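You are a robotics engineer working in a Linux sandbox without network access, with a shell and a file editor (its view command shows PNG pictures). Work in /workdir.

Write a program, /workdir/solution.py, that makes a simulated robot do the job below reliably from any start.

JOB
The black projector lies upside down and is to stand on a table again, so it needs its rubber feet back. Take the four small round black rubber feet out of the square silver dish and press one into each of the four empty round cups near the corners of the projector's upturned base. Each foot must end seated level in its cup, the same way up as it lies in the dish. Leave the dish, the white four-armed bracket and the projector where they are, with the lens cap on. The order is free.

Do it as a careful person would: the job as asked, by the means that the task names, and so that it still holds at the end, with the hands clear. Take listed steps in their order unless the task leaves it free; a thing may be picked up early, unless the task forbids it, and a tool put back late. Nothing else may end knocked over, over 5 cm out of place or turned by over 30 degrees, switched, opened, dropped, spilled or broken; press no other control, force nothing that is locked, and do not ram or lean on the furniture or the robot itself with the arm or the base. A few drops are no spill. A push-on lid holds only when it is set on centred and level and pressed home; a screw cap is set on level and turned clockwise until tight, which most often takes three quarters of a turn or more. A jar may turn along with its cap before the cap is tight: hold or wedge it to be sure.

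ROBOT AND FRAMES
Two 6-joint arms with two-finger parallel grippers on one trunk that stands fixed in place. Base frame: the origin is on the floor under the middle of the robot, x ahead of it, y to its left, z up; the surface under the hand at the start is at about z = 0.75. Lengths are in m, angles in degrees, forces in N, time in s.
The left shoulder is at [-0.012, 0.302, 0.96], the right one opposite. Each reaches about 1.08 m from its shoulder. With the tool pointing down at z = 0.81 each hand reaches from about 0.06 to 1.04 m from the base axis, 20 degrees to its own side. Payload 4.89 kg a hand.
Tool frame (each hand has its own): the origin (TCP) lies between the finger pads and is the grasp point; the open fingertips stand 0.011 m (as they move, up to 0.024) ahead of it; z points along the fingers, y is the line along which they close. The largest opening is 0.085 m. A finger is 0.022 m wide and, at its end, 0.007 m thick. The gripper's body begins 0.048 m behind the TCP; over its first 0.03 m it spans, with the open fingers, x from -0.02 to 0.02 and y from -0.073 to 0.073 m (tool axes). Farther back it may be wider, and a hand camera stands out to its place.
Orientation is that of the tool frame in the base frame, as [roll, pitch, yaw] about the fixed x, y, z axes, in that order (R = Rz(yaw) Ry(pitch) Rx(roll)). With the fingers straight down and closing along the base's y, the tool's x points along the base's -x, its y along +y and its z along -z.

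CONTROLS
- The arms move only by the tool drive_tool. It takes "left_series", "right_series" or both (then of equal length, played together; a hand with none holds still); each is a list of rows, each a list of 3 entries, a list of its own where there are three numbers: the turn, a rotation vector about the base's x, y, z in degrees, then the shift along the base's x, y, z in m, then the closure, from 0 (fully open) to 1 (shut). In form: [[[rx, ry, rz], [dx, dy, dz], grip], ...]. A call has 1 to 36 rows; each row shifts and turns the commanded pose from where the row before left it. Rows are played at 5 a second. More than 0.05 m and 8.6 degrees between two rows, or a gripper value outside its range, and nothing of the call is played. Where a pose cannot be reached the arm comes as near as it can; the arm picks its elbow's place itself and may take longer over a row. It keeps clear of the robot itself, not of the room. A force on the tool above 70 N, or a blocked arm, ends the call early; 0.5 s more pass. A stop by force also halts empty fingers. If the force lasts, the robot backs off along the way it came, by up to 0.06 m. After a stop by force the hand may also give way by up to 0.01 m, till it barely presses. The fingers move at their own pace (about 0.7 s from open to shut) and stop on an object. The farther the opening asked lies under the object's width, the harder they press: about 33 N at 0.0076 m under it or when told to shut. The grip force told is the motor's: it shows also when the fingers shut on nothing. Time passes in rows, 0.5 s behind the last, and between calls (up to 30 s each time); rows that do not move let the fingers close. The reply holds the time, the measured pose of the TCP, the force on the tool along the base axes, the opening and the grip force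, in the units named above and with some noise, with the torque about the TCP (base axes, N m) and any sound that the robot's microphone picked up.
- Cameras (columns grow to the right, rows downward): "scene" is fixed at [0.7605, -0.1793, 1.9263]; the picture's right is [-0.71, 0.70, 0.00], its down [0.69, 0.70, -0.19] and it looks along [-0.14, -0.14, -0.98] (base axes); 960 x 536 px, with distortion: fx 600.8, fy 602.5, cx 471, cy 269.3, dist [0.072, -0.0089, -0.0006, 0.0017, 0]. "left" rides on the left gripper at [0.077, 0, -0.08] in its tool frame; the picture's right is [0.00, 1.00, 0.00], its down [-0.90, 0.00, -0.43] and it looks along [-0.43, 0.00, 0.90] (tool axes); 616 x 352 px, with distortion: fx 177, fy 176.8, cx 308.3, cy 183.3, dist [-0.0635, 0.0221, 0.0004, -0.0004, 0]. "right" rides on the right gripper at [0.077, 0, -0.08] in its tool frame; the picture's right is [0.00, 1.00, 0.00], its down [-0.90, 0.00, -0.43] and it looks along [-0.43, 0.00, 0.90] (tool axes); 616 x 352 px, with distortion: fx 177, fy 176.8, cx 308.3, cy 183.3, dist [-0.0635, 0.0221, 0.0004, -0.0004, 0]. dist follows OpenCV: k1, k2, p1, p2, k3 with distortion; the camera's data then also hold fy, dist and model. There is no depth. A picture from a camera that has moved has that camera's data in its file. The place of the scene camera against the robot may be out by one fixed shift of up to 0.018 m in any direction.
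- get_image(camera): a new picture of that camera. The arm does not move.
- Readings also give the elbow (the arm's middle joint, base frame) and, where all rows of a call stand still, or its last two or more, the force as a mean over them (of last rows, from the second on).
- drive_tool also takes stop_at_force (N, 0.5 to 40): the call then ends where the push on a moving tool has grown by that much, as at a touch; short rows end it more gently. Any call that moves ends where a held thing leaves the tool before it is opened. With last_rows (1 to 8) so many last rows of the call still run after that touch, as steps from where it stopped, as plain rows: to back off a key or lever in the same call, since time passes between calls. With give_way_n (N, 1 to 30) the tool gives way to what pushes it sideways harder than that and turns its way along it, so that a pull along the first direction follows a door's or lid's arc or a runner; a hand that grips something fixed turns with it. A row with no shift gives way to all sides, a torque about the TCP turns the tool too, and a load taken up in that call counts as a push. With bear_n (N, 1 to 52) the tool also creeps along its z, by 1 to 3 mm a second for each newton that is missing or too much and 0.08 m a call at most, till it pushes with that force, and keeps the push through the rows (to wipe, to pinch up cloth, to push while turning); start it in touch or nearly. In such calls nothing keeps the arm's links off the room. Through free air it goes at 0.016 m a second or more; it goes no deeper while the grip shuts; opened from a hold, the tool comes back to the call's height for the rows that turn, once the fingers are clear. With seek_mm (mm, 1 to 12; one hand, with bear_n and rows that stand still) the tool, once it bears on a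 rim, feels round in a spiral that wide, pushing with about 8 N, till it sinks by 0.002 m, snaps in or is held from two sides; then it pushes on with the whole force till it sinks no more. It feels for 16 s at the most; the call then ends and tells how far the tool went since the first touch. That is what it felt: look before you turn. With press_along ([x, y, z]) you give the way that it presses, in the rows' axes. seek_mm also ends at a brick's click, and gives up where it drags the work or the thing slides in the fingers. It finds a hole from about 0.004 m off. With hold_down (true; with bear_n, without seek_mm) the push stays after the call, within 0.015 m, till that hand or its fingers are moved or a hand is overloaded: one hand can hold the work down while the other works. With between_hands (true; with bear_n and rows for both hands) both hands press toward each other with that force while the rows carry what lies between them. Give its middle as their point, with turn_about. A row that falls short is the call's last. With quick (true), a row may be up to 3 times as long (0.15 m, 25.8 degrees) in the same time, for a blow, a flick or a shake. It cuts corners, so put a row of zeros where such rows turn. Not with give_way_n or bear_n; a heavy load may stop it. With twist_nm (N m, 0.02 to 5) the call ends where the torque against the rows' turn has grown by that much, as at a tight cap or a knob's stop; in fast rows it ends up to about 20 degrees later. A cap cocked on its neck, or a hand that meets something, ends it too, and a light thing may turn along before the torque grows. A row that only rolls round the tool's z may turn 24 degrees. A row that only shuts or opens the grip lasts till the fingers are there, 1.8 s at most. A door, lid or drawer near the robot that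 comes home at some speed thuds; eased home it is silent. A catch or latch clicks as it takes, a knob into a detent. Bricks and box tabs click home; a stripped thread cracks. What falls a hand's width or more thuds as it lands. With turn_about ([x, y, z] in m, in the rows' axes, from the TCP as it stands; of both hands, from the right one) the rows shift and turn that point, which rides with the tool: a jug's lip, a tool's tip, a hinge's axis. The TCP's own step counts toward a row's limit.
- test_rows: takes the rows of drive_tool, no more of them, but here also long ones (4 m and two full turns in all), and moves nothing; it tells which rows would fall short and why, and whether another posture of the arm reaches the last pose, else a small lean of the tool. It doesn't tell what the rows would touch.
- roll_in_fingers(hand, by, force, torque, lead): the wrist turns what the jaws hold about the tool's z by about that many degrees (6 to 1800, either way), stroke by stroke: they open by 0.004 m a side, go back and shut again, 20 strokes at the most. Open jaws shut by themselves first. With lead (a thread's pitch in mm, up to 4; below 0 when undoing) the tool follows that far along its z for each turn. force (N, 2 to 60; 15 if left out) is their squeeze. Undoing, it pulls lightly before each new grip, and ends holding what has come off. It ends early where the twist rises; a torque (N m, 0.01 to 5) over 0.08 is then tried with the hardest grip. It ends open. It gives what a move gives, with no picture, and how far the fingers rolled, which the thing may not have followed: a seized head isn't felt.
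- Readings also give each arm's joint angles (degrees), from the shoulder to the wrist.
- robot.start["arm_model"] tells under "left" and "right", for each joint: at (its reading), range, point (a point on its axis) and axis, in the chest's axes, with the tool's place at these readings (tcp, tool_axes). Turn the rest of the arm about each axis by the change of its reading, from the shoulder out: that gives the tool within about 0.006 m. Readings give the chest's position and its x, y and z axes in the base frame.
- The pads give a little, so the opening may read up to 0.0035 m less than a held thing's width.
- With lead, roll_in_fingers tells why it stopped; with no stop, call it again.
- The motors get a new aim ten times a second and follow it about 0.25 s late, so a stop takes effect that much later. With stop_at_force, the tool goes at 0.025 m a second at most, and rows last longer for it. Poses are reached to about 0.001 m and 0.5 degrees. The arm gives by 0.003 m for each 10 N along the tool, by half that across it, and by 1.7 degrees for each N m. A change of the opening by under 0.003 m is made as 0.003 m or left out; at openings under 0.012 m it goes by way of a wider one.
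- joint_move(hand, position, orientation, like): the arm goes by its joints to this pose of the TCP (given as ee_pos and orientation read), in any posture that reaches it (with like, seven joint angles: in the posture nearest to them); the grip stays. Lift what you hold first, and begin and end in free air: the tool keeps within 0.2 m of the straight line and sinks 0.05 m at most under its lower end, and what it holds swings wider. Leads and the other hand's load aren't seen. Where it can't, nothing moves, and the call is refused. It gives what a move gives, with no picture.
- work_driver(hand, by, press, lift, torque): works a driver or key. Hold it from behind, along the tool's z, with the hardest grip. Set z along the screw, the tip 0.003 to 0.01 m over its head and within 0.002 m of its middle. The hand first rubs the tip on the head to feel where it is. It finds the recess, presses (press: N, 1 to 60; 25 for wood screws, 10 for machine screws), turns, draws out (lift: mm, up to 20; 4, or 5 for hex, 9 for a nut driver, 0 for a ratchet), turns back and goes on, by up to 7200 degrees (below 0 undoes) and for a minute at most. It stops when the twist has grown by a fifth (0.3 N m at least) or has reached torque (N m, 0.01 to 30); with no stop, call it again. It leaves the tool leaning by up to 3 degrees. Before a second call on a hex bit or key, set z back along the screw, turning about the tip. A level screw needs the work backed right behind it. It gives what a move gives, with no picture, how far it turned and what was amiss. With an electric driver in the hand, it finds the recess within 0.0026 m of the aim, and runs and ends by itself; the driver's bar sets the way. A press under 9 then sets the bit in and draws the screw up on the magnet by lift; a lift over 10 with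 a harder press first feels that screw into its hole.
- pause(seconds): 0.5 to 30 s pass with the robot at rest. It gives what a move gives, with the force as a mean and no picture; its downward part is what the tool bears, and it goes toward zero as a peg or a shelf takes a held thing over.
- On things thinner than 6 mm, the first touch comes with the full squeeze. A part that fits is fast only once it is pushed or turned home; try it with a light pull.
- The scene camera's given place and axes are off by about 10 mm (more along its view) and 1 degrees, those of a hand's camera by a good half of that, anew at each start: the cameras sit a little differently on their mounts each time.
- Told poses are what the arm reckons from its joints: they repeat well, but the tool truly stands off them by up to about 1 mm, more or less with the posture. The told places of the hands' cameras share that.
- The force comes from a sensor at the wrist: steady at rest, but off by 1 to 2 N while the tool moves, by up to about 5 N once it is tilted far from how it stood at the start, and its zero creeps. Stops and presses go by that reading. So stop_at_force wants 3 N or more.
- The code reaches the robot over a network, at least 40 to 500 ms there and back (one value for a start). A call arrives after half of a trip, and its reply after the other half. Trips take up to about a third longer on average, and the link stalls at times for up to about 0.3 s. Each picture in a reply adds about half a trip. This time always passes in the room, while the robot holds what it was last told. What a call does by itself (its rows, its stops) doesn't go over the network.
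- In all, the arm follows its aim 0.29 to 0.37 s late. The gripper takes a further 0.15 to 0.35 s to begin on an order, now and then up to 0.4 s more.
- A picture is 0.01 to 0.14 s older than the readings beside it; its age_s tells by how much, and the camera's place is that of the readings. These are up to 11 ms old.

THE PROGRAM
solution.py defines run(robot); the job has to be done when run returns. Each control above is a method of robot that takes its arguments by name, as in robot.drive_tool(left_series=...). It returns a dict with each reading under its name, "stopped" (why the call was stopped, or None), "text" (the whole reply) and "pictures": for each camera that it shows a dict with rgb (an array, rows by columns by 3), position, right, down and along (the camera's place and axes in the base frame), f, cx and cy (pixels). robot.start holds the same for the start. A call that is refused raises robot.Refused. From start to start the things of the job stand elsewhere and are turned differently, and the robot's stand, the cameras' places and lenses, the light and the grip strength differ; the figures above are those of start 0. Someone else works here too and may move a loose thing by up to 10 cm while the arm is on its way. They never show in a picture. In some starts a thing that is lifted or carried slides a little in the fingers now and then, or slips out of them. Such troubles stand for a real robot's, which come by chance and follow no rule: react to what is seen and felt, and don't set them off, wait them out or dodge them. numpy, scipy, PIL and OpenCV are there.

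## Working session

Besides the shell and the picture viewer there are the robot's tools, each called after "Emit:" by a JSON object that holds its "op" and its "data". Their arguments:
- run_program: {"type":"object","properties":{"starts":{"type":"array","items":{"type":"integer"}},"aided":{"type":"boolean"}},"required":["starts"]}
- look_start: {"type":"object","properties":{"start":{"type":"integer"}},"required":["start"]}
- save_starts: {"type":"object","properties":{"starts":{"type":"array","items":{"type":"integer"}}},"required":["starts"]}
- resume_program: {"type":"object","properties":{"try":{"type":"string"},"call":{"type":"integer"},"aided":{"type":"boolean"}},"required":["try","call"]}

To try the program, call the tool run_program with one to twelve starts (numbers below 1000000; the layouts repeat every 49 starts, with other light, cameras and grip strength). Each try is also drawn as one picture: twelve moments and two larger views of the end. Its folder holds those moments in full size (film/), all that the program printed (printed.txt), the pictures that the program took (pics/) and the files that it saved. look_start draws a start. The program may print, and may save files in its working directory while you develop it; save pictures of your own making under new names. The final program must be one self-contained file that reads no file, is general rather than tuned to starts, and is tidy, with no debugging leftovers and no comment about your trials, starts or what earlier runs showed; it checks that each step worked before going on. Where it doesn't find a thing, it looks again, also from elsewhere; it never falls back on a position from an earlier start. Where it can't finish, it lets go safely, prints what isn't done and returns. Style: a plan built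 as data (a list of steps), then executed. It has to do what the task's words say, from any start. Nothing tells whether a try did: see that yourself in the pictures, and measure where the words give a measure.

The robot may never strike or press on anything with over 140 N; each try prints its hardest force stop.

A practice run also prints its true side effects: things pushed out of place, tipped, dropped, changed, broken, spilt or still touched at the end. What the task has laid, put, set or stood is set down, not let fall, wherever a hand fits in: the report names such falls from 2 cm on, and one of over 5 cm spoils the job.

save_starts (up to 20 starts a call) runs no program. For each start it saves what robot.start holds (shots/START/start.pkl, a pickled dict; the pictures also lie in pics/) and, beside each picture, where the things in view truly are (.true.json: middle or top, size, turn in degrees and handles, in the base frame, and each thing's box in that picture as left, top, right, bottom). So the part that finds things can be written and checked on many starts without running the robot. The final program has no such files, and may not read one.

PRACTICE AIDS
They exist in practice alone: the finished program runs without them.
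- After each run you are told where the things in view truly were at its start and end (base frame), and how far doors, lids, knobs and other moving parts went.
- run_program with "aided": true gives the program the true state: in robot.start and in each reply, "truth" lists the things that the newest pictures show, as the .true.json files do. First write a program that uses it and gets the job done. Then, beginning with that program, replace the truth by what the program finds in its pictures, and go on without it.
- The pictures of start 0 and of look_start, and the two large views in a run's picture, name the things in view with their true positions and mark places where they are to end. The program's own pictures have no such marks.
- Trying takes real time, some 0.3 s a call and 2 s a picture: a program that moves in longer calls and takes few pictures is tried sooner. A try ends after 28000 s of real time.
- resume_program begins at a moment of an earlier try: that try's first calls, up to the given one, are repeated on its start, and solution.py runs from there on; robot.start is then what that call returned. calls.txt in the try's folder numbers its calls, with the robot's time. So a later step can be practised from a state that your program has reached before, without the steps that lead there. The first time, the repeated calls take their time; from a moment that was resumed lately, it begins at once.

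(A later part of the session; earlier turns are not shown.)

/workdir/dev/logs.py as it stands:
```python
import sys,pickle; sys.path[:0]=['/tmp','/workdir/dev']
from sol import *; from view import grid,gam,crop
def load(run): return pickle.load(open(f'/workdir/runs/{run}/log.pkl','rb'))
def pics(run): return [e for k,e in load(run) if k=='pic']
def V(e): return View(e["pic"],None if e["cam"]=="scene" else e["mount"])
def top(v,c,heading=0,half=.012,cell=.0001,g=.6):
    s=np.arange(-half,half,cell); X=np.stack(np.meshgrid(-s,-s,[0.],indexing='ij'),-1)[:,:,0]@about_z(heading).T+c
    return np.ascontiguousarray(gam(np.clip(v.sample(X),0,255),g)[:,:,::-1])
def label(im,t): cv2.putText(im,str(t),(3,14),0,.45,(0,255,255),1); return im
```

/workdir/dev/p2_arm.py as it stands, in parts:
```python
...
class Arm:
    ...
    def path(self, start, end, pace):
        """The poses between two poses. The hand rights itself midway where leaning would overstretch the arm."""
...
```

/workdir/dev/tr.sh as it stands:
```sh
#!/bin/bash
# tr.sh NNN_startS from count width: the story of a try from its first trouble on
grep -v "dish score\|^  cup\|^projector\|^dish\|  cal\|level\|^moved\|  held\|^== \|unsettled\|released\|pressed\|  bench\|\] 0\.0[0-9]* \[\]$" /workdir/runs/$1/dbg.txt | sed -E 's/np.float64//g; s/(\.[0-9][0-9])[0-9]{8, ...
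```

```bash
cd /workdir; echo ====== 16; dev/tr.sh 032_start16 1 70 200 | grep -v "^foot\|heights" | head -44; echo ===== 7; dev/tr.sh 032_start7 1 50 | grep -v "^foot\|ledge\|heights\| try" | head -30
```

```text
====== 16
STOP stopped in row 8 (right hand): the force on the tool passed its limit at 90 N (the readings are from after the stop); [ 1.2 -0.8 4.5] 0.0026
TROUBLE insert right arm: the foot slipped out of the fingers at [ 0.7344 -0.3857 0.8682] [d d d ]
grip floor -2.0 up 0.1 0.0099 21.9
held [-0.1 -0.3 1.9] true ([-0.9, -0.3, 1.9], 0)
 ledge 0.94 [-0.8, -0.6, 1.6] guess [0.2, -1.1, -1.8] bright 77 164
grip floor -1.4 up 0.2 0.0099 21.6
held [ 0.3 -0.7 1.2] true ([0.2, 0.4, 1.9], 1)
 try 0 0 over rim 0.3 ([-0.5, 0.5, -0.2], 0)
grip floor -1.9 up -0.2 0.0099 21.9
held [ 0.2 -0.1 2.1] true ([-0.3, -0.3, 2.0], 0)
STOP stopped in row 4 (left hand): the held thing left the tool; [ 0. 1.4 -0.2] 0.0115
TROUBLE regrip left arm: stopped in row 4 (left hand): the held thing left the tool; at [ 0.5259 -0.2521 0.8768] [([0.514, -0.239, 0.862], 0)]
STOP None [0. 0.5 0. ] 0.0058
grip floor -1.8 up 0.2 0.0099 22.2
held [-0.2 0.2 1.6] true ([-0.8, -0.1, 1.8], 1)
STOP stopped in row 6 (left hand): the held thing left the tool; [-44.9 -11.9 1.8] 0.0029
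TROUBLE carry left arm: the foot slipped out of the fingers at [ 0.6749 -0.2218 0.8788] [([0.648, -0.231, 0.864], 90), ([0.514, -0.239, 0.862], 0)]
 inspect [ 0.6749 -0.2218 0.8586] 0.06 [('F', 0.49, 0, [-15.6, 18.2, -1.5]), ('F', 0.47, 0, [-5.6, 17.7, -3.5])]
 inspect [ 0.4947 -0.2015 0.847 ] 0.06 [('F', 0.87, 1, [0.7, -2.5, -1.5])]
 inspect [ 0.5147 -0.2415 0.8586] 0.008 [('F', 0.91, 1, [-0.3, -1.0, 0.5])]
 way 0.04 30 -86 40.0
grip floor -3.0 up -0.2 0.0102 21.2
held [0.1 0.1 3.2] true ([-0.8, -0.1, 2.3], 0)
 ledge 0.84 [-0.9, -0.9, 1.6] guess [-0.1, -0.4, -2.5] bright 76 164
grip floor -1.1 up 0.2 0.0102 20.8
held [0.3 0.2 0.9] true ([-0.6, -0.5, 1.2], 1)
 try 0 0 over rim 0.0 ([-0.7, 0.5, 1.8], 1)
 inspect [ 0.5137 -0.24 0.8586] 0.06 [('E', 0.47, 1, [-42.3, -57.0, -115.5])]
STOP None [-0. 1.3 82.3] 0.0189
TROUBLE fetch left arm: it fell short of its aim at [ 0.4349 -0.302 0.8623] [([0.648, -0.231, 0.864], 90)]
 inspect [ 0.4947 -0.2015 0.847 ] 0.06 [('E', 0.57, 1, [-45.3, -47.5, -115.5])]
STOP None [-0.3 -0.2 74.2] 0.0189
TROUBLE fetch left arm: it fell short of its aim at [ 0.4316 -0.2941 0.8542] [([0.648, -0.231, 0.864], 90)]
 inspect [ 0.6749 -0.2218 0.8586] 0.06 [('F', 0.49, 0, [-5.6, 17.7, -3.5])]
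 inspect [ 0.4947 -0.2015 0.847 ] 0.06 [('E', 0.48, 1, [-45.3, -48.5, -115.5])]
STOP None [ 0.3 0.8 72. ] 0.0189
TROUBLE fetch left arm: it fell short of its aim at [ 0.4322 -0.2941 0.852 ] [([0.648, -0.231, 0.864], 90)]
 inspect [ 0.5137 -0.24 0.8586] 0.06 [('E', 0.47, 1, [-42.3, -53.0, -115.5])]
STOP None [ 1.4 0.6 73. ] 0.0189
TROUBLE fetch left arm: it fell short of its aim at [ 0.4364 -0.2988 0.853 ] [([0.648, -0.231, 0.864], 90)]
 inspect [ 0.6749 -0.2218 0.8586] 0.06 [('F', 0.50, 0, [-15.1, 17.2, -3.5])]
 inspect [ 0.4947 -0.2015 0.847 ] 0.06 [('E', 0.7, 1, [-46.3, -47.5, -115.5])]
STOP None [-1. 0.5 79.1] 0.0189
TROUBLE fetch left arm: it fell short of its aim at [ 0.4299 -0.2934 0.8591] [([0.648, -0.231, 0.864], 90)]
===== 7
STOP stopped in row 13 (left hand): the held thing left the tool; [0.5 0.6 0.4] 0.0045
TROUBLE carry left arm: the foot slipped out of the fingers at [0.5476 0.2869 0.8774] [([0.549, 0.286, 0.862], 0)]
grip floor -2.1 up 0.0 0.0105 27.0
held [ 0.1 -0.3 2.1] true ([-0.9, -0.1, 2.4], 0)
grip floor -1.1 up 0.6 0.0105 27.1
held [-0. -0. 0.5] true ([-0.7, -0.4, 0.8], 1)
grip floor -1.9 up 0.0 0.0105 26.9
held [ 0.2 -0.1 1.9] true ([-0.4, -0.5, 2.4], 0)
grip floor -1.3 up 0.0 0.0099 26.4
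held [ 0.7 -0.1 1.3] true ([0.0, 0.2, 2.3], 1)
grip floor -1.9 up 0.3 0.0105 26.8
held [ 0.5 -0. 1.6] true ([0.1, -0.2, 1.7], 0)
SOUND [('heard', 'thud')] 402.9
STOP stopped in row 9 (left hand): the held thing left the tool; [ 5.2 -95.1 1.4] 0.0051
TROUBLE carry left arm: the foot slipped out of the fingers at [0.5373 0.1271 0.8784] []
 inspect [0.5373 0.1271 0.847 ] 0.06 [('F', 0.51, 0, [-7.2, -192.4, -109.5])]
 inspect [0.5476 0.2869 0.8586] 0.06 [('F', 0.57, 1, [-0.4, -0.1, 0.5])]
 inspect [0.5486 0.2859 0.8586] 0.008 [('F', 0.56, 1, [-0.9, -0.1, 0.5])]
 inspect [0.5508 0.2883 0.8586] 0.03 [('F', 0.62, 1, [-1.2, -0.7, -1.5])]
 inspect [0.5426 0.1944 0.8586] 0.07 [('F', 0.69, 1, [-31.4, -96.6, -9.5])]
 inspect [0.481 0.3089 0.8586] 0.07 [('F', 0.73, 1, [-0.5, -0.1, 0.5])]
 inspect [0.6307 0.2418 0.8586] 0.07 [('F', 0.51, 0, [79.2, -46.7, 0.5]), ('F', 0.51, 1, [-75.3, -83.2, -17.5])]
 inspect [0.6282 0.2393 0.8586] 0.008 [('F', 0.5, 0, [78.2, -48.2, 0.5])]
 inspect [0.5691 0.3563 0.8586] 0.07 [('F', 0.57, 1, [-0.4, 0.3, 0.5]), ('F', 0.49, 0, [40.1, 73.8, -1.5]), ('E', 0.54, 1, [38.1, 75.3, -115.5])]
 inspect [0.5891 0.3598 0.8586] 0.008 [('F', 0.49, 0, [39.6, 73.3, -1.5])]
 inspect [0.7188 0.2892 0.8586] 0.07 [('E', 0.55, 1, [42.8, 55.2, -115.5]), ('E', 0.54, 1, [62.8, 18.2, -115.5]), ('E', 0.51, 1, [36.8, 66.2, -115.5])
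 inspect [0.6571 0.4036 0.8586] 0.07 [('F', 0.47, 0, [41.1, 73.6, -1.5])]
 way 0.11 110 -125 40.0
 lies 3.5 40.0 ([17.2, -109.5, 4.5], 0) None
 way 0.11 110 -125 40.0
```

```bash
cd /workdir
cat > /tmp/a.py <<'E'
import sys; sys.path[:0]=['/workdir/dev']
from logs import *
for run in ('032_start0','032_start7','032_start16'):
    P=pics(run); last=None; print(run)
    for e in P:
        T=sorted(tuple(t['centre'])+(t['tilt'],) for t in (e['truth'] or []) if 'rubber foot' in t['name'] and t['centre'][2] not in (.868,) and abs(t['centre'][2]-.7565)>.001 and (e['point'] is None or np.linalg.norm(t['centre']-e['point'])>.006))
        if T and T!=last and e['clock']<1300: print('  ',round(e['clock']),e['where'][1:3],None if e['point'] is None else e['point'].round(3),T); last=T
E
python3 /tmp/a.py | cut -c1-190 | head -60
```

```text
032_start0
   119 ['regrip', 'execute'] [ 0.562 -0.469  0.875] [(0.547, -0.436, 0.862, 0)]
   244 ['look_over', 'find'] [ 0.548 -0.423  0.939] [(0.58, -0.323, 0.862, 0)]
   304 ['look_over', 'find'] [ 0.549 -0.422  0.939] [(0.58, -0.323, 0.862, 0), (0.738, -0.327, 0.862, 0)]
   358 ['look_over', 'find'] [ 0.548 -0.422  0.939] [(0.58, -0.323, 0.862, 0), (0.71, -0.303, 0.862, 0), (0.738, -0.327, 0.862, 0)]
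   404 ['look_from_near', 'inspect'] [ 0.693 -0.331  0.89 ] [(0.58, -0.323, 0.862, 0), (0.672, -0.368, 0.862, 0), (0.738, -0.327, 0.862, 0)]
   448 ['sight_cup', 'carry'] [ 0.54  -0.329  0.878] [(0.58, -0.323, 0.862, 0), (0.672, -0.368, 0.862, 0)]
   457 ['regrip', 'execute'] [ 0.556 -0.369  0.874] [(0.532, -0.345, 0.862, 0), (0.58, -0.323, 0.862, 0), (0.672, -0.368, 0.862, 0)]
   485 ['press', 'execute'] [ 0.533 -0.336  0.878] [(0.58, -0.323, 0.862, 0), (0.672, -0.368, 0.862, 0)]
   612 ['sight_cup', 'carry'] [ 0.747 -0.459  0.877] [(0.672, -0.368, 0.862, 0)]
   621 ['regrip', 'execute'] [ 0.718 -0.424  0.874] [(0.672, -0.368, 0.862, 0), (0.75, -0.408, 0.862, 0)]
   660 ['press', 'execute'] [ 0.743 -0.45   0.878] [(0.672, -0.368, 0.862, 0)]
032_start7
   106 ['look_over', 'find'] [0.538 0.396 0.941] [(0.549, 0.286, 0.862, 0)]
   169 ['regrip', 'execute'] [0.675 0.347 0.873] [(0.549, 0.286, 0.862, 0), (0.702, 0.325, 0.862, 0)]
   224 ['look_over', 'find'] [0.538 0.395 0.94 ] [(0.549, 0.286, 0.862, 0)]
   292 ['regrip', 'execute'] [0.502 0.337 0.874] [(0.478, 0.312, 0.862, 0), (0.549, 0.286, 0.862, 0)]
   320 ['press', 'execute'] [0.468 0.354 0.878] [(0.45, 0.336, 0.869, 11), (0.549, 0.286, 0.862, 0)]
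   353 ['look_over', 'find'] [0.538 0.395 0.941] [(0.549, 0.286, 0.862, 0)]
   437 ['look_from_near', 'foot_in_dish'] [ 0.607 -0.072  0.789] [(0.634, 0.17, 0.755, 55)]
   444 ['look_from_near', 'inspect'] [0.605 0.192 0.887] [(0.549, 0.286, 0.862, 0)]
   456 ['look_from_near', 'inspect'] [0.58 0.07 0.78] [(0.634, 0.17, 0.755, 55)]
   465 ['look_from_near', 'inspect'] [0.579 0.375 0.888] [(0.549, 0.286, 0.862, 0)]
   481 ['look_from_near', 'inspect'] [ 0.62  -0.037  0.783] [(0.634, 0.17, 0.755, 55)]
   494 ['look_from_near', 'inspect'] [0.659 0.233 0.886] [(0.549, 0.286, 0.862, 0)]
   576 ['look_from_near', 'inspect'] [0.688 0.078 0.779] [(0.634, 0.17, 0.755, 55)]
   584 ['look_from_near', 'inspect'] [0.707 0.098 0.83 ] [(0.549, 0.286, 0.862, 0), (0.634, 0.17, 0.755, 55)]
   586 ['look_from_near', 'inspect'] [0.721 0.051 0.78 ] [(0.634, 0.17, 0.755, 55)]
   663 ['regrip', 'execute'] [0.639 0.438 0.873] [(0.657, 0.409, 0.862, 0)]
   758 ['look_from_near', 'foot_in_dish'] [ 0.608 -0.071  0.789] [(0.634, 0.17, 0.755, 53)]
032_start16
   172 ['regrip', 'execute'] [ 0.697 -0.372  0.873] [(0.727, -0.353, 0.862, 0)]
   276 ['regrip', 'execute'] [ 0.515 -0.314  0.874] [(0.526, -0.347, 0.862, 0)]
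   392 ['look_over', 'find'] [ 0.579 -0.189  0.94 ] [(0.514, -0.239, 0.862, 0)]
   454 ['look_over', 'find'] [ 0.548 -0.361  0.941] [(0.514, -0.239, 0.862, 0), (0.648, -0.231, 0.864, 90)]
   582 ['sight_cup', 'carry'] [ 0.494 -0.201  0.877] [(0.648, -0.231, 0.864, 90)]
   592 ['regrip', 'execute'] [ 0.511 -0.22   0.873] [(0.525, -0.253, 0.862, 0), (0.648, -0.231, 0.864, 90)]
   614 ['press', 'execute'] [ 0.503 -0.198  0.878] [(0.515, -0.221, 0.869, 9), (0.648, -0.231, 0.864, 90)]
   650 ['look_over', 'find'] [ 0.578 -0.188  0.94 ] [(0.648, -0.231, 0.864, 90)]
```

```bash
cd /workdir; wc -l dev/*.py dev/*.sh; cat dev/p1_see.py
```

```text
    49 dev/ba.py
   103 dev/base.py
    20 dev/db.py
    91 dev/hook.py
     1 dev/keys.py
     9 dev/logs.py
   398 dev/p1_see.py
   233 dev/p1_v2.py
   382 dev/p1_v4.py
   397 dev/p1_v5.py
   234 dev/p2_arm.py
   171 dev/p2_v2.py
   223 dev/p2_v3.py
   222 dev/p2_v4.py
   230 dev/p2_v5.py
   718 dev/p3_job.py
   300 dev/p3_v1.py
   354 dev/p3_v2.py
   585 dev/p3_v3.py
   670 dev/p3_v4.py
   712 dev/p3_v5.py
    21 dev/t_bench.py
    33 dev/t_fallen.py
    30 dev/t_flat.py
     7 dev/t_plan.py
    13 dev/t_proj.py
    19 dev/t_round.py
     8 dev/t_scene.py
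    14 dev/t_wall.py
     2 dev/tests.py
    25 dev/tests_drag.py
    37 dev/tests_flip.py
    38 dev/tests_stray.py
    24 dev/view.py
    95 dev/vis.py
     7 dev/build.sh
     3 dev/ins.sh
     2 dev/res.sh
     3 dev/show.sh
     3 dev/sumrun.sh
     3 dev/tr.sh
  6489 total
"""Puts the four rubber feet from the silver dish into the cups of the upturned projector.

A foot is pinched with the lower corners of the fingertips while the tool leans, so that the hand
camera looks straight down on it and the far cups are within reach. Lengths are in m, angles in degrees.
"""
import collections
import itertools

import cv2
import numpy as np
from scipy.linalg import null_space
from scipy.ndimage import gaussian_filter1d
from scipy.optimize import least_squares
from scipy.spatial.transform import Rotation

UP = np.array([0.0, 0.0, 1.0])

# Heights in the base frame.
TABLE = 0.75
DISH_FLOOR = 0.7538
DISH_RIM = 0.762
HOUSING = 0.847
BASE = 0.8586
CUP_FLOOR = 0.865
CUP_RIM = 0.868
PROJECTOR_TOP = 0.87

# Sizes of the things.
FOOT_RADIUS = 0.005
FOOT_HEIGHT = 0.005
BRASS_RADIUS = 0.00345
CUP_RADIUS = 0.0062
DISH_HALF = 0.045
DISH_WALL = (0.037, 0.044)  # where it begins and ends to rise, from the middle

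# The projector's base in its own axes: the cups, and the white stickers with their areas.
CUPS = {"lens side rear": (0.1145, 0.096), "lens side front": (0.1145, -0.0628),
        "vent side rear": (-0.1145, 0.096), "vent side front": (-0.1145, -0.0628)}
STICKERS = np.array([[0.002, 0.0521], [0.0039, 0.0851], [0.0908, 0.1035], [-0.0084, -0.0709]])
STICKER_AREAS = np.array([5.6e-4, 1.3e-4, 1.3e-4, 2.4e-4])
# Its parts as rectangles: middle and half sizes.
PROJECTOR_BOXES = (((0.0, 0.0), (0.152, 0.139)), ((0.082, -0.11), (0.046, 0.053)))
FLAT_BASE = ((0.0, 0.017), (0.124, 0.092))
LENS_HUMP = ((0.082, -0.1), (0.024, 0.047))
TILT_FOOT = (0.016, -0.096)
BUMPS = (*CUPS.values(), TILT_FOOT)
ROUND_STICKERS = STICKERS[1:3]
# Heights at which a foot on the projector may rest: on the housing, on the base and on a cup.
PERCHES = np.arange(0.842, 0.871, 0.002)
# The ways in which the axis of a foot on its edge may point.
EDGE_AXES = np.array([[np.cos(turn), np.sin(turn), 0.0] for turn in np.radians(range(0, 180, 15))])

# Colour weights under which the inside of a disc is higher than what is round it.
DARK = (-1 / 3, -1 / 3, -1 / 3)
BRASS = (0.8, 0.6, -0.4)


class Trouble(Exception):
    """A step did not work."""


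def about_z(angle):
    return Rotation.from_euler("z", angle, degrees=True).as_matrix()


def at_height(point, z):
    return np.array([point[0], point[1], z])


def apart(a, b):
    return float(np.hypot(a[0] - b[0], a[1] - b[1]))


def outside(local, box):
    """How far points lie outside a rectangle."""
    return np.linalg.norm(np.maximum(np.abs(np.subtract(local, box[0])) - box[1], 0), axis=-1)


def to_nearest(local, spots):
    return np.min([np.linalg.norm(local - spot, axis=-1) for spot in spots], 0)


def beside_projector(local):
    return np.min([outside(local, box) for box in PROJECTOR_BOXES], 0)


class Place:
    """Where a thing lies on the table and how it is turned."""

    def __init__(self, xy, yaw):
        self.xy, self.yaw = np.array(xy[:2], float), float(yaw)
        self.axes = about_z(yaw)[:2, :2]

    def point(self, local, z):
        return at_height(self.xy + self.axes @ local, z)

    def local(self, points):
        return (np.asarray(points)[..., :2] - self.xy) @ self.axes


# ---------------------------------------------------------------- seeing

class View:
    """A picture with its camera. A hand camera has a mount, which corrects its place and axes."""

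    def __init__(self, picture, mount=None):
        self.picture, self.on_hand = picture, mount is not None
        self.rgb = picture["rgb"].astype(np.float32)
        self.mounted(mount if self.on_hand else np.zeros(6))

    def mounted(self, mount):
        axes = np.column_stack([self.picture[key] for key in ("right", "down", "along")])
        self.position = np.array(self.picture["position"]) + axes @ mount[:3]
        self.axes = axes @ Rotation.from_rotvec(mount[3:]).as_matrix()
        return self

    def project(self, points):
        camera = self.picture
        seen = (np.asarray(points, float) - self.position) @ self.axes
        x, y = np.moveaxis(seen[..., :2] / np.maximum(seen[..., 2:], 1e-3), -1, 0)
        k1, k2, p1, p2, k3 = camera["dist"]
        r2 = np.minimum(x * x + y * y, 5.0)
        gain = 1 + r2 * (k1 + r2 * (k2 + r2 * k3))
        column = camera["f"] * (x * gain + 2 * p1 * x * y + p2 * (r2 + 2 * x * x)) + camera["cx"]
        row = camera["fy"] * (y * gain + p1 * (r2 + 2 * y * y) + 2 * p2 * x * y) + camera["cy"]
        return np.stack([column, row], -1)

    def shows(self, points):
        """Which points are within the picture and not behind the hand."""
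        pixels = self.project(points)
        x, y = np.moveaxis((pixels - [self.picture["cx"], self.picture["cy"]]) / self.picture["f"], -1, 0)
        behind_hand = self.on_hand & (y > 0.07 + 0.65 * np.maximum(np.abs(x) - 0.2, 0))
        return np.all((pixels > 0) & (pixels < self.rgb.shape[1::-1]), -1) & ~behind_hand

    def sample(self, points):
        pixels = self.project(points).astype(np.float32)
        return cv2.remap(self.rgb, pixels[..., 0], pixels[..., 1], cv2.INTER_CUBIC)

    def brightness(self, centre):
        """Of the middle of a foot."""
        spots = centre + np.array(list(itertools.product((-0.0015, 0, 0.0015), (-0.0015, 0, 0.0015), [0])))
        return float(np.median(self.sample([spots]).mean(2)))

    def from_above(self, centre, half, cell):
        """A map of the level plane through centre: the points of its cells and their colours."""
        steps = np.arange(-round(half / cell), round(half / cell) + 1) * cell
        points = np.stack(np.meshgrid(steps, steps, [0.0], indexing="ij"), -1)[:, :, 0] + centre
        return points, self.sample(points)


def lightness(colours):
    return np.log(np.clip(colours, 0, 255) + 20)


def disc(diameter):
    size = int(diameter) // 2 * 2 + 1
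    return cv2.getStructuringElement(cv2.MORPH_ELLIPSE, (size, size))


def peaks(values, reach, least):
    """Where a map is at its highest within reach, and over a least value."""
    return (values == cv2.dilate(values, disc(2 * reach))) & (values > least)


def fit_circle(view, centre, radius, weights, span=0.002, fixed=False):
    """Fits the edge of a level disc. Gives its centre, its radius and the share of edge found."""
    angles = np.radians(np.arange(0, 360, 7.5))
    rays = np.column_stack([np.cos(angles), np.sin(angles), 0 * angles])
    model = np.column_stack([rays[:, :2], np.ones(len(rays))])
    each, prior = np.arange(len(rays)), 30.0 if fixed else 0.01
    centre, size = np.array(centre, float), radius
    for reach in (span, span, 0.0012, 0.0012):
        along = size + np.arange(-reach, reach + 1e-9, 1e-4)
        profiles = view.sample(centre + rays[:, None] * along[:, None]) @ np.float32(weights)
        fall = -gaussian_filter1d(profiles, 3, axis=1, order=1, mode="nearest")
        peak = np.argmax(fall[:, 1:-1], 1) + 1
        before, top, after = (fall[each, peak + k] for k in (-1, 0, 1))
        between = 0.5 * (before - after) / np.minimum(before - 2 * top + after, -1e-9)
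        edge = along[peak] + 1e-4 * np.clip(between, -1, 1)
        weight = strength = np.clip(top / max(np.percentile(top, 60), 1e-6), 0, 1) ** 2
        for _ in range(8):
            fit = np.linalg.solve(model.T @ (model * weight[:, None]) + np.diag([1e-6, 1e-6, prior]),
                                  model.T @ (weight * edge) + [0, 0, prior * radius])
            miss = edge - model @ fit
            weight = strength / (1 + (miss / 0.0003) ** 2)
        centre[:2] += fit[:2]
        size = fit[2]
    return centre, size, np.mean((np.abs(miss) < 0.0004) & (strength > 0.15))


def white_spots(view, centre, half, cell):
    """Middles and areas of the white spots on dark ground at the height of the projector's base."""
    points, colours = view.from_above(at_height(centre, BASE), half, cell)
    white = cv2.GaussianBlur(np.clip(colours, 0, 255).min(2), (0, 0), 0.001 / cell)
    ground = cv2.morphologyEx(white, cv2.MORPH_OPEN, np.ones((int(0.026 / cell) | 1,) * 2, np.uint8))
    rise = white - ground
    mask = (rise > 35) & (white > 1.5 * ground) & (rise > 0.5 * cv2.dilate(rise, disc(0.02 / cell)))
    mask = cv2.morphologyEx(mask.astype(np.uint8), cv2.MORPH_OPEN, disc(0.004 / cell))
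    _, _, stats, middles = cv2.connectedComponentsWithStats(mask, connectivity=4)
    areas = stats[1:, cv2.CC_STAT_AREA] * cell ** 2
    spots = points[0, 0] + np.column_stack([middles[1:, ::-1] * cell, 0 * areas])
    keep = (areas > 0.5 * STICKER_AREAS.min()) & (areas < 2 * STICKER_AREAS.max()) & view.shows(spots)
    return spots[keep, :2], areas[keep]


def fit_place(local, seen):
    a, b = local - local.mean(0), seen - seen.mean(0)
    yaw = np.degrees(np.arctan2(np.sum(a[:, 0] * b[:, 1] - a[:, 1] * b[:, 0]), np.sum(a * b)))
    return Place(seen.mean(0) - about_z(yaw)[:2, :2] @ local.mean(0), yaw)


def looks_like_base(view, place, stickers):
    """Whether the stickers have plain dark ground round them, and none that should show is missing."""
    ground = np.array([place.point(local, BASE) for local in itertools.product(
        (-0.1, -0.08, -0.06, -0.04, 0.04, 0.06, 0.08, 0.1), (-0.035, -0.01, 0.015, 0.04, 0.07))])
    ground = ground[view.shows(ground)]
    if len(ground) < 20:
        return False
    dark, light = (view.sample([points]).max(2) for points in (ground, [place.point(p, BASE) for p in STICKERS]))
    shown = view.shows([place.point(p, BASE) for p in STICKERS])
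    return np.percentile(dark, 80) < 0.7 * np.median(light[0, stickers]) and light[0, shown].min() > 1.2 * np.median(dark)


def see_projector(view, centre, half):
    """The projector's place from at least three of its stickers, or None."""
    spots, areas = white_spots(view, centre, half + 0.14, 0.001 if half < 0.2 else 0.0015)
    alike = np.abs(np.log(areas / STICKER_AREAS[:, None])) < 0.65
    best, best_score = None, 0.0
    for i, j in itertools.combinations(range(len(STICKERS)), 2):
        length = apart(STICKERS[i], STICKERS[j])
        for a, b in itertools.product(np.flatnonzero(alike[i]), np.flatnonzero(alike[j])):
            if abs(apart(spots[a], spots[b]) - length) > 0.003 + 0.08 * length:
                continue
            place = fit_place(STICKERS[[i, j]], spots[[a, b]])
            gaps = np.linalg.norm(place.local(spots) - STICKERS[:, None], axis=2) + ~alike
            found = gaps.min(1) < 0.009
            if found.sum() < 3:
                continue
            seen = spots[gaps.argmin(1)[found]]
            place = fit_place(STICKERS[found], seen)
            miss = np.linalg.norm(place.local(seen) - STICKERS[found], axis=1).max()
            score = found.sum() - miss / 0.01
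            if miss < 0.002 * found.sum() and score > best_score and looks_like_base(view, place, found):
                best, best_score = place, score
    return best


def see_dish(view, centre, half, cell=0.002):
    """The place of the bright square that is most like the dish, or None."""
    points, colours = view.from_above(at_height(centre, DISH_FLOOR + 0.003), half + 0.07, cell)
    white = lightness(colours).min(2)
    white = cv2.morphologyEx(white, cv2.MORPH_CLOSE, disc(0.016 / cell))
    steps = np.arange(-round(0.08 / cell), round(0.08 / cell) + 1) * cell
    offsets = np.stack(np.meshgrid(steps, steps, indexing="ij"), -1)
    within = np.abs(points - points.mean((0, 1))).max(2) <= half
    best, best_score = None, 0.28
    for yaw in range(0, 90, 6):
        inner, outer = [], []
        for turn in (0, 90, 180, 270):
            x, y = np.moveaxis(Place((0, 0), yaw + turn).local(offsets), -1, 0)
            for means, patch in ((inner, (np.minimum(x, y) > 0.018) & (np.maximum(x, y) < 0.042)),
                                 (outer, (np.abs(x - 0.053) < 0.006) & (np.abs(y) < 0.04))):
                means.append(cv2.filter2D(white, -1, np.float32(patch / patch.sum())))
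        score = (np.min(inner, 0) + np.mean(inner, 0) - np.max(outer, 0) - np.mean(outer, 0)) / 2
        peak = np.unravel_index(np.argmax(np.where(within, score, -np.inf)), score.shape)
        if score[peak] > best_score:
            best, best_score = Place(points[peak], yaw), float(score[peak])
    dbg('  dish score', round(best_score, 2), tdish(best))  #dbg
    return best


def has_moved(dish, before, after):
    """Whether the dish's rim differs between two views from one pose."""
    (points, old), (_, new) = (view.from_above(dish.point((0, 0), DISH_RIM), 0.075, 0.001) for view in (before, after))
    rim = (np.abs(np.abs(dish.local(points)).max(2) - DISH_HALF) < 0.008) & before.shows(points)
    change = (lightness(new).min(2) - lightness(old).min(2))[rim]
    dbg('moved', rim.any() and np.mean(np.abs(change - np.median(change)) > 0.25).round(2))  #dbg
    return rim.any() and np.mean(np.abs(change - np.median(change)) > 0.25) > 0.14


def see_feet(view, dish):
    """Centres of the feet that lie dark side up in the dish."""
    cell = 0.0005
    points, colours = view.from_above(dish.point((0, 0), DISH_FLOOR + FOOT_HEIGHT / 2), 0.075, cell)
    light = lightness(colours.mean(2))
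    depth = cv2.GaussianBlur(cv2.morphologyEx(light, cv2.MORPH_BLACKHAT, disc(0.016 / cell)), (0, 0), 0.002 / cell)
    feet = []
    for guess in points[peaks(depth, 0.0045 / cell, 0.3) & (np.abs(dish.local(points)).max(2) < DISH_HALF + 0.003)]:
        centre, radius, share = fit_circle(view, guess, FOOT_RADIUS, DARK)
        if share > 0.7 and abs(radius / FOOT_RADIUS - 1) < 0.22 and all(apart(centre, f) > 0.007 for f in feet):
            feet.append(centre)
    return feet


def roundness(view, centre, half, cell):
    """For each point of a level plane, how well a foot's outline fits round it, be it light or dark."""
    points, colours = view.from_above(centre, half + 0.008, cell)
    light = cv2.GaussianBlur(lightness(colours), (0, 0), 0.0005 / cell)
    along, across = np.gradient(light, cell / 0.001, axis=(0, 1))
    steep = (along ** 2 + across ** 2).mean(2)
    way = ((along + 1j * across) ** 2).mean(2) / (steep + 0.015 ** 2)
    steps = np.arange(-round(0.0075 / cell), round(0.0075 / cell) + 1) * cell
    offsets = steps[:, None] + 1j * steps
    ring, inner = (np.exp(-0.5 * ((np.abs(offsets) - radius) / 0.0006) ** 2) for radius in (FOOT_RADIUS, 0.002))
    ring, inner = ring / ring.sum(), inner / inner.sum()
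    rays = ring * np.exp(2j * np.angle(offsets))
    fit = cv2.filter2D(way.real, -1, rays.real) + cv2.filter2D(way.imag, -1, rays.imag)
    plain = cv2.filter2D(steep, -1, inner) < cv2.filter2D(steep, -1, ring)
    rim = round(0.008 / cell)
    return points[rim:-rim, rim:-rim], (fit * plain * view.shows(points))[rim:-rim, rim:-rim]


def see_flat_feet(views, centre, half, dish, projector, cell=0.0005):
    """Discs of a foot's size on which two views agree: the score and the centre of each."""
    is_by_projector = beside_projector(projector.local(centre)) < 1.5 * half
    for floor in (TABLE, DISH_FLOOR, *(PERCHES if is_by_projector else ())):
        (points, first), (_, second) = (roundness(view, at_height(centre, floor + 0.004), half, cell) for view in views)
        local = projector.local(points)
        if floor > DISH_RIM:
            possible = ((beside_projector(local) < 0.005) & (outside(local, PROJECTOR_BOXES[1]) > 0)
                        & (to_nearest(local, BUMPS) > 0.009) & (to_nearest(local, ROUND_STICKERS) > 0.008)
                        & ((outside(local, FLAT_BASE) > 0) | (abs(floor - BASE) < 0.0015)))
        else:
            in_dish = np.abs(dish.local(points)).max(-1) < DISH_HALF - 0.003
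            possible = (beside_projector(local) > 0) & (in_dish == (floor == DISH_FLOOR))
        score = possible * (first + second + np.minimum(first, second)) / 3
        best = peaks(score, 0.004 / cell, 0.35)
        yield from ((value, at_height(point, floor + FOOT_HEIGHT / 2), None) for value, point in zip(score[best], points[best]))


def silhouette(view, floor, axis):
    """The near face and the side of a foot on its edge, as they show in a millimetre map of the ground."""
    centre = floor + FOOT_RADIUS * UP
    axis = axis if axis @ (view.position - centre) > 0 else -axis
    turns = np.radians(range(0, 360, 15))
    rim = FOOT_RADIUS * np.column_stack([np.cos(turns), np.sin(turns)]) @ null_space([axis]).T
    rays = centre + np.vstack([rim + axis * FOOT_HEIGHT / 2, rim - axis * FOOT_HEIGHT / 2]) - view.position
    outline = (view.position - floor + rays * (floor[2] - view.position[2]) / rays[:, 2:])[:, 1::-1]
    face, whole = (cv2.fillConvexPoly(np.zeros((165, 165)), cv2.convexHull(np.int32(corners / 0.0002 + 82.5)), 1)
                   for corners in (outline[:len(rim)], outline))
    return [cv2.GaussianBlur(part, (0, 0), 4)[2::5, 2::5] for part in (face, whole - face)]


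def ground_map(view, floor, half, relief):
    """A millimetre map of level ground: its points, its tints (which shadows change little), and where it shows."""
    points, colours = view.from_above(floor, half, 0.001)
    rays = (view.position - points) / (view.position - points)[..., 2:]
    ground = view.shows(points) & (relief(points) == floor[2])
    for up in (0.005, 0.01, 0.05, 0.09):
        ground &= relief(points + rays * up) < floor[2] + up + 0.001
    light = lightness(colours.astype(float))
    return points, light - 0.7 * light.mean(2, keepdims=True), ground.astype(float)


def fit_foot_on_edge(views, floor, relief):
    """The score, place and axis of the foot on its edge that best explains the tints near a point of plain ground."""
    scores = []
    for view in views:
        points, tints, ground = ground_map(view, floor, 0.022, relief)
        patches = np.lib.stride_tricks.sliding_window_view(np.dstack([tints, ground]), (33, 33), (0, 1))
        for axis in EDGE_AXES if ground[16:-16, 16:-16].mean() > 0.5 else ():
            face, side = silhouette(view, floor, axis)
            window = cv2.dilate(face + side, disc(7)) > 0.5
            seen, shown = np.split(patches[..., window], [3], axis=2)
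            model = np.array([face[window], side[window]])
            seen, model = ((values - (values * shown).sum(-1, keepdims=True) / (shown.sum(-1, keepdims=True) + 1e-6))
                           * shown for values in (seen, model))
            overlap = model @ seen.swapaxes(2, 3)
            explained = overlap * np.linalg.solve(model @ model.swapaxes(2, 3) + 0.1 * np.eye(2), overlap)
            scores.append(explained.sum((2, 3)) / (np.square(seen).sum((2, 3)) + 0.002 * window.sum())
                          * np.minimum(1, shown.mean((2, 3)) / 0.8) ** 2)
    if not scores:
        return 0.0, floor, EDGE_AXES[0]
    score = np.reshape(scores, (-1, len(EDGE_AXES), 13, 13)).mean(0)
    axis, row, column = np.unravel_index(score.argmax(), score.shape)
    return score.max(), points[16 + row, 16 + column] + FOOT_HEIGHT / 2 * UP, EDGE_AXES[axis]


def see_feet_on_edge(views, centre, half, relief):
    """What may be feet that stand on their edge on the table or in the dish."""
    for z, view in itertools.product((TABLE, DISH_FLOOR), views):
        points, tints, ground = ground_map(view, at_height(centre, z), half + 0.008, relief)
        spot, round_it = (cv2.GaussianBlur(tints * ground[..., None], (0, 0), blur)
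                          / (cv2.GaussianBlur(ground, (0, 0), blur)[..., None] + 1e-6) for blur in (2.5, 8))
        mark = np.linalg.norm(spot - round_it, axis=2) * cv2.erode(ground, disc(4))
        best = peaks(mark, 8, 0.03)
        for point in points[best][np.argsort(-mark[best])][:5]:
            yield fit_foot_on_edge(views, point, relief)


def see_changes(before, after, centre, half, cell=0.0015):
    """Middles of the small spots of a level plane that differ between two views, the strongest first."""
    (points, old), (_, new) = (view.from_above(centre, half, cell) for view in (before, after))
    old, new = (cv2.GaussianBlur(lightness(colours), (0, 0), 0.002 / cell) for colours in (old, new))
    change = np.maximum(new - cv2.dilate(old, disc(3)), cv2.erode(old, disc(3)) - new).mean(2)
    change = cv2.morphologyEx(np.maximum(change, 0), cv2.MORPH_TOPHAT, disc(0.02 / cell))
    best = peaks(change, 0.015 / cell, 0.12)
    return points[best][np.argsort(-change[best])]
```

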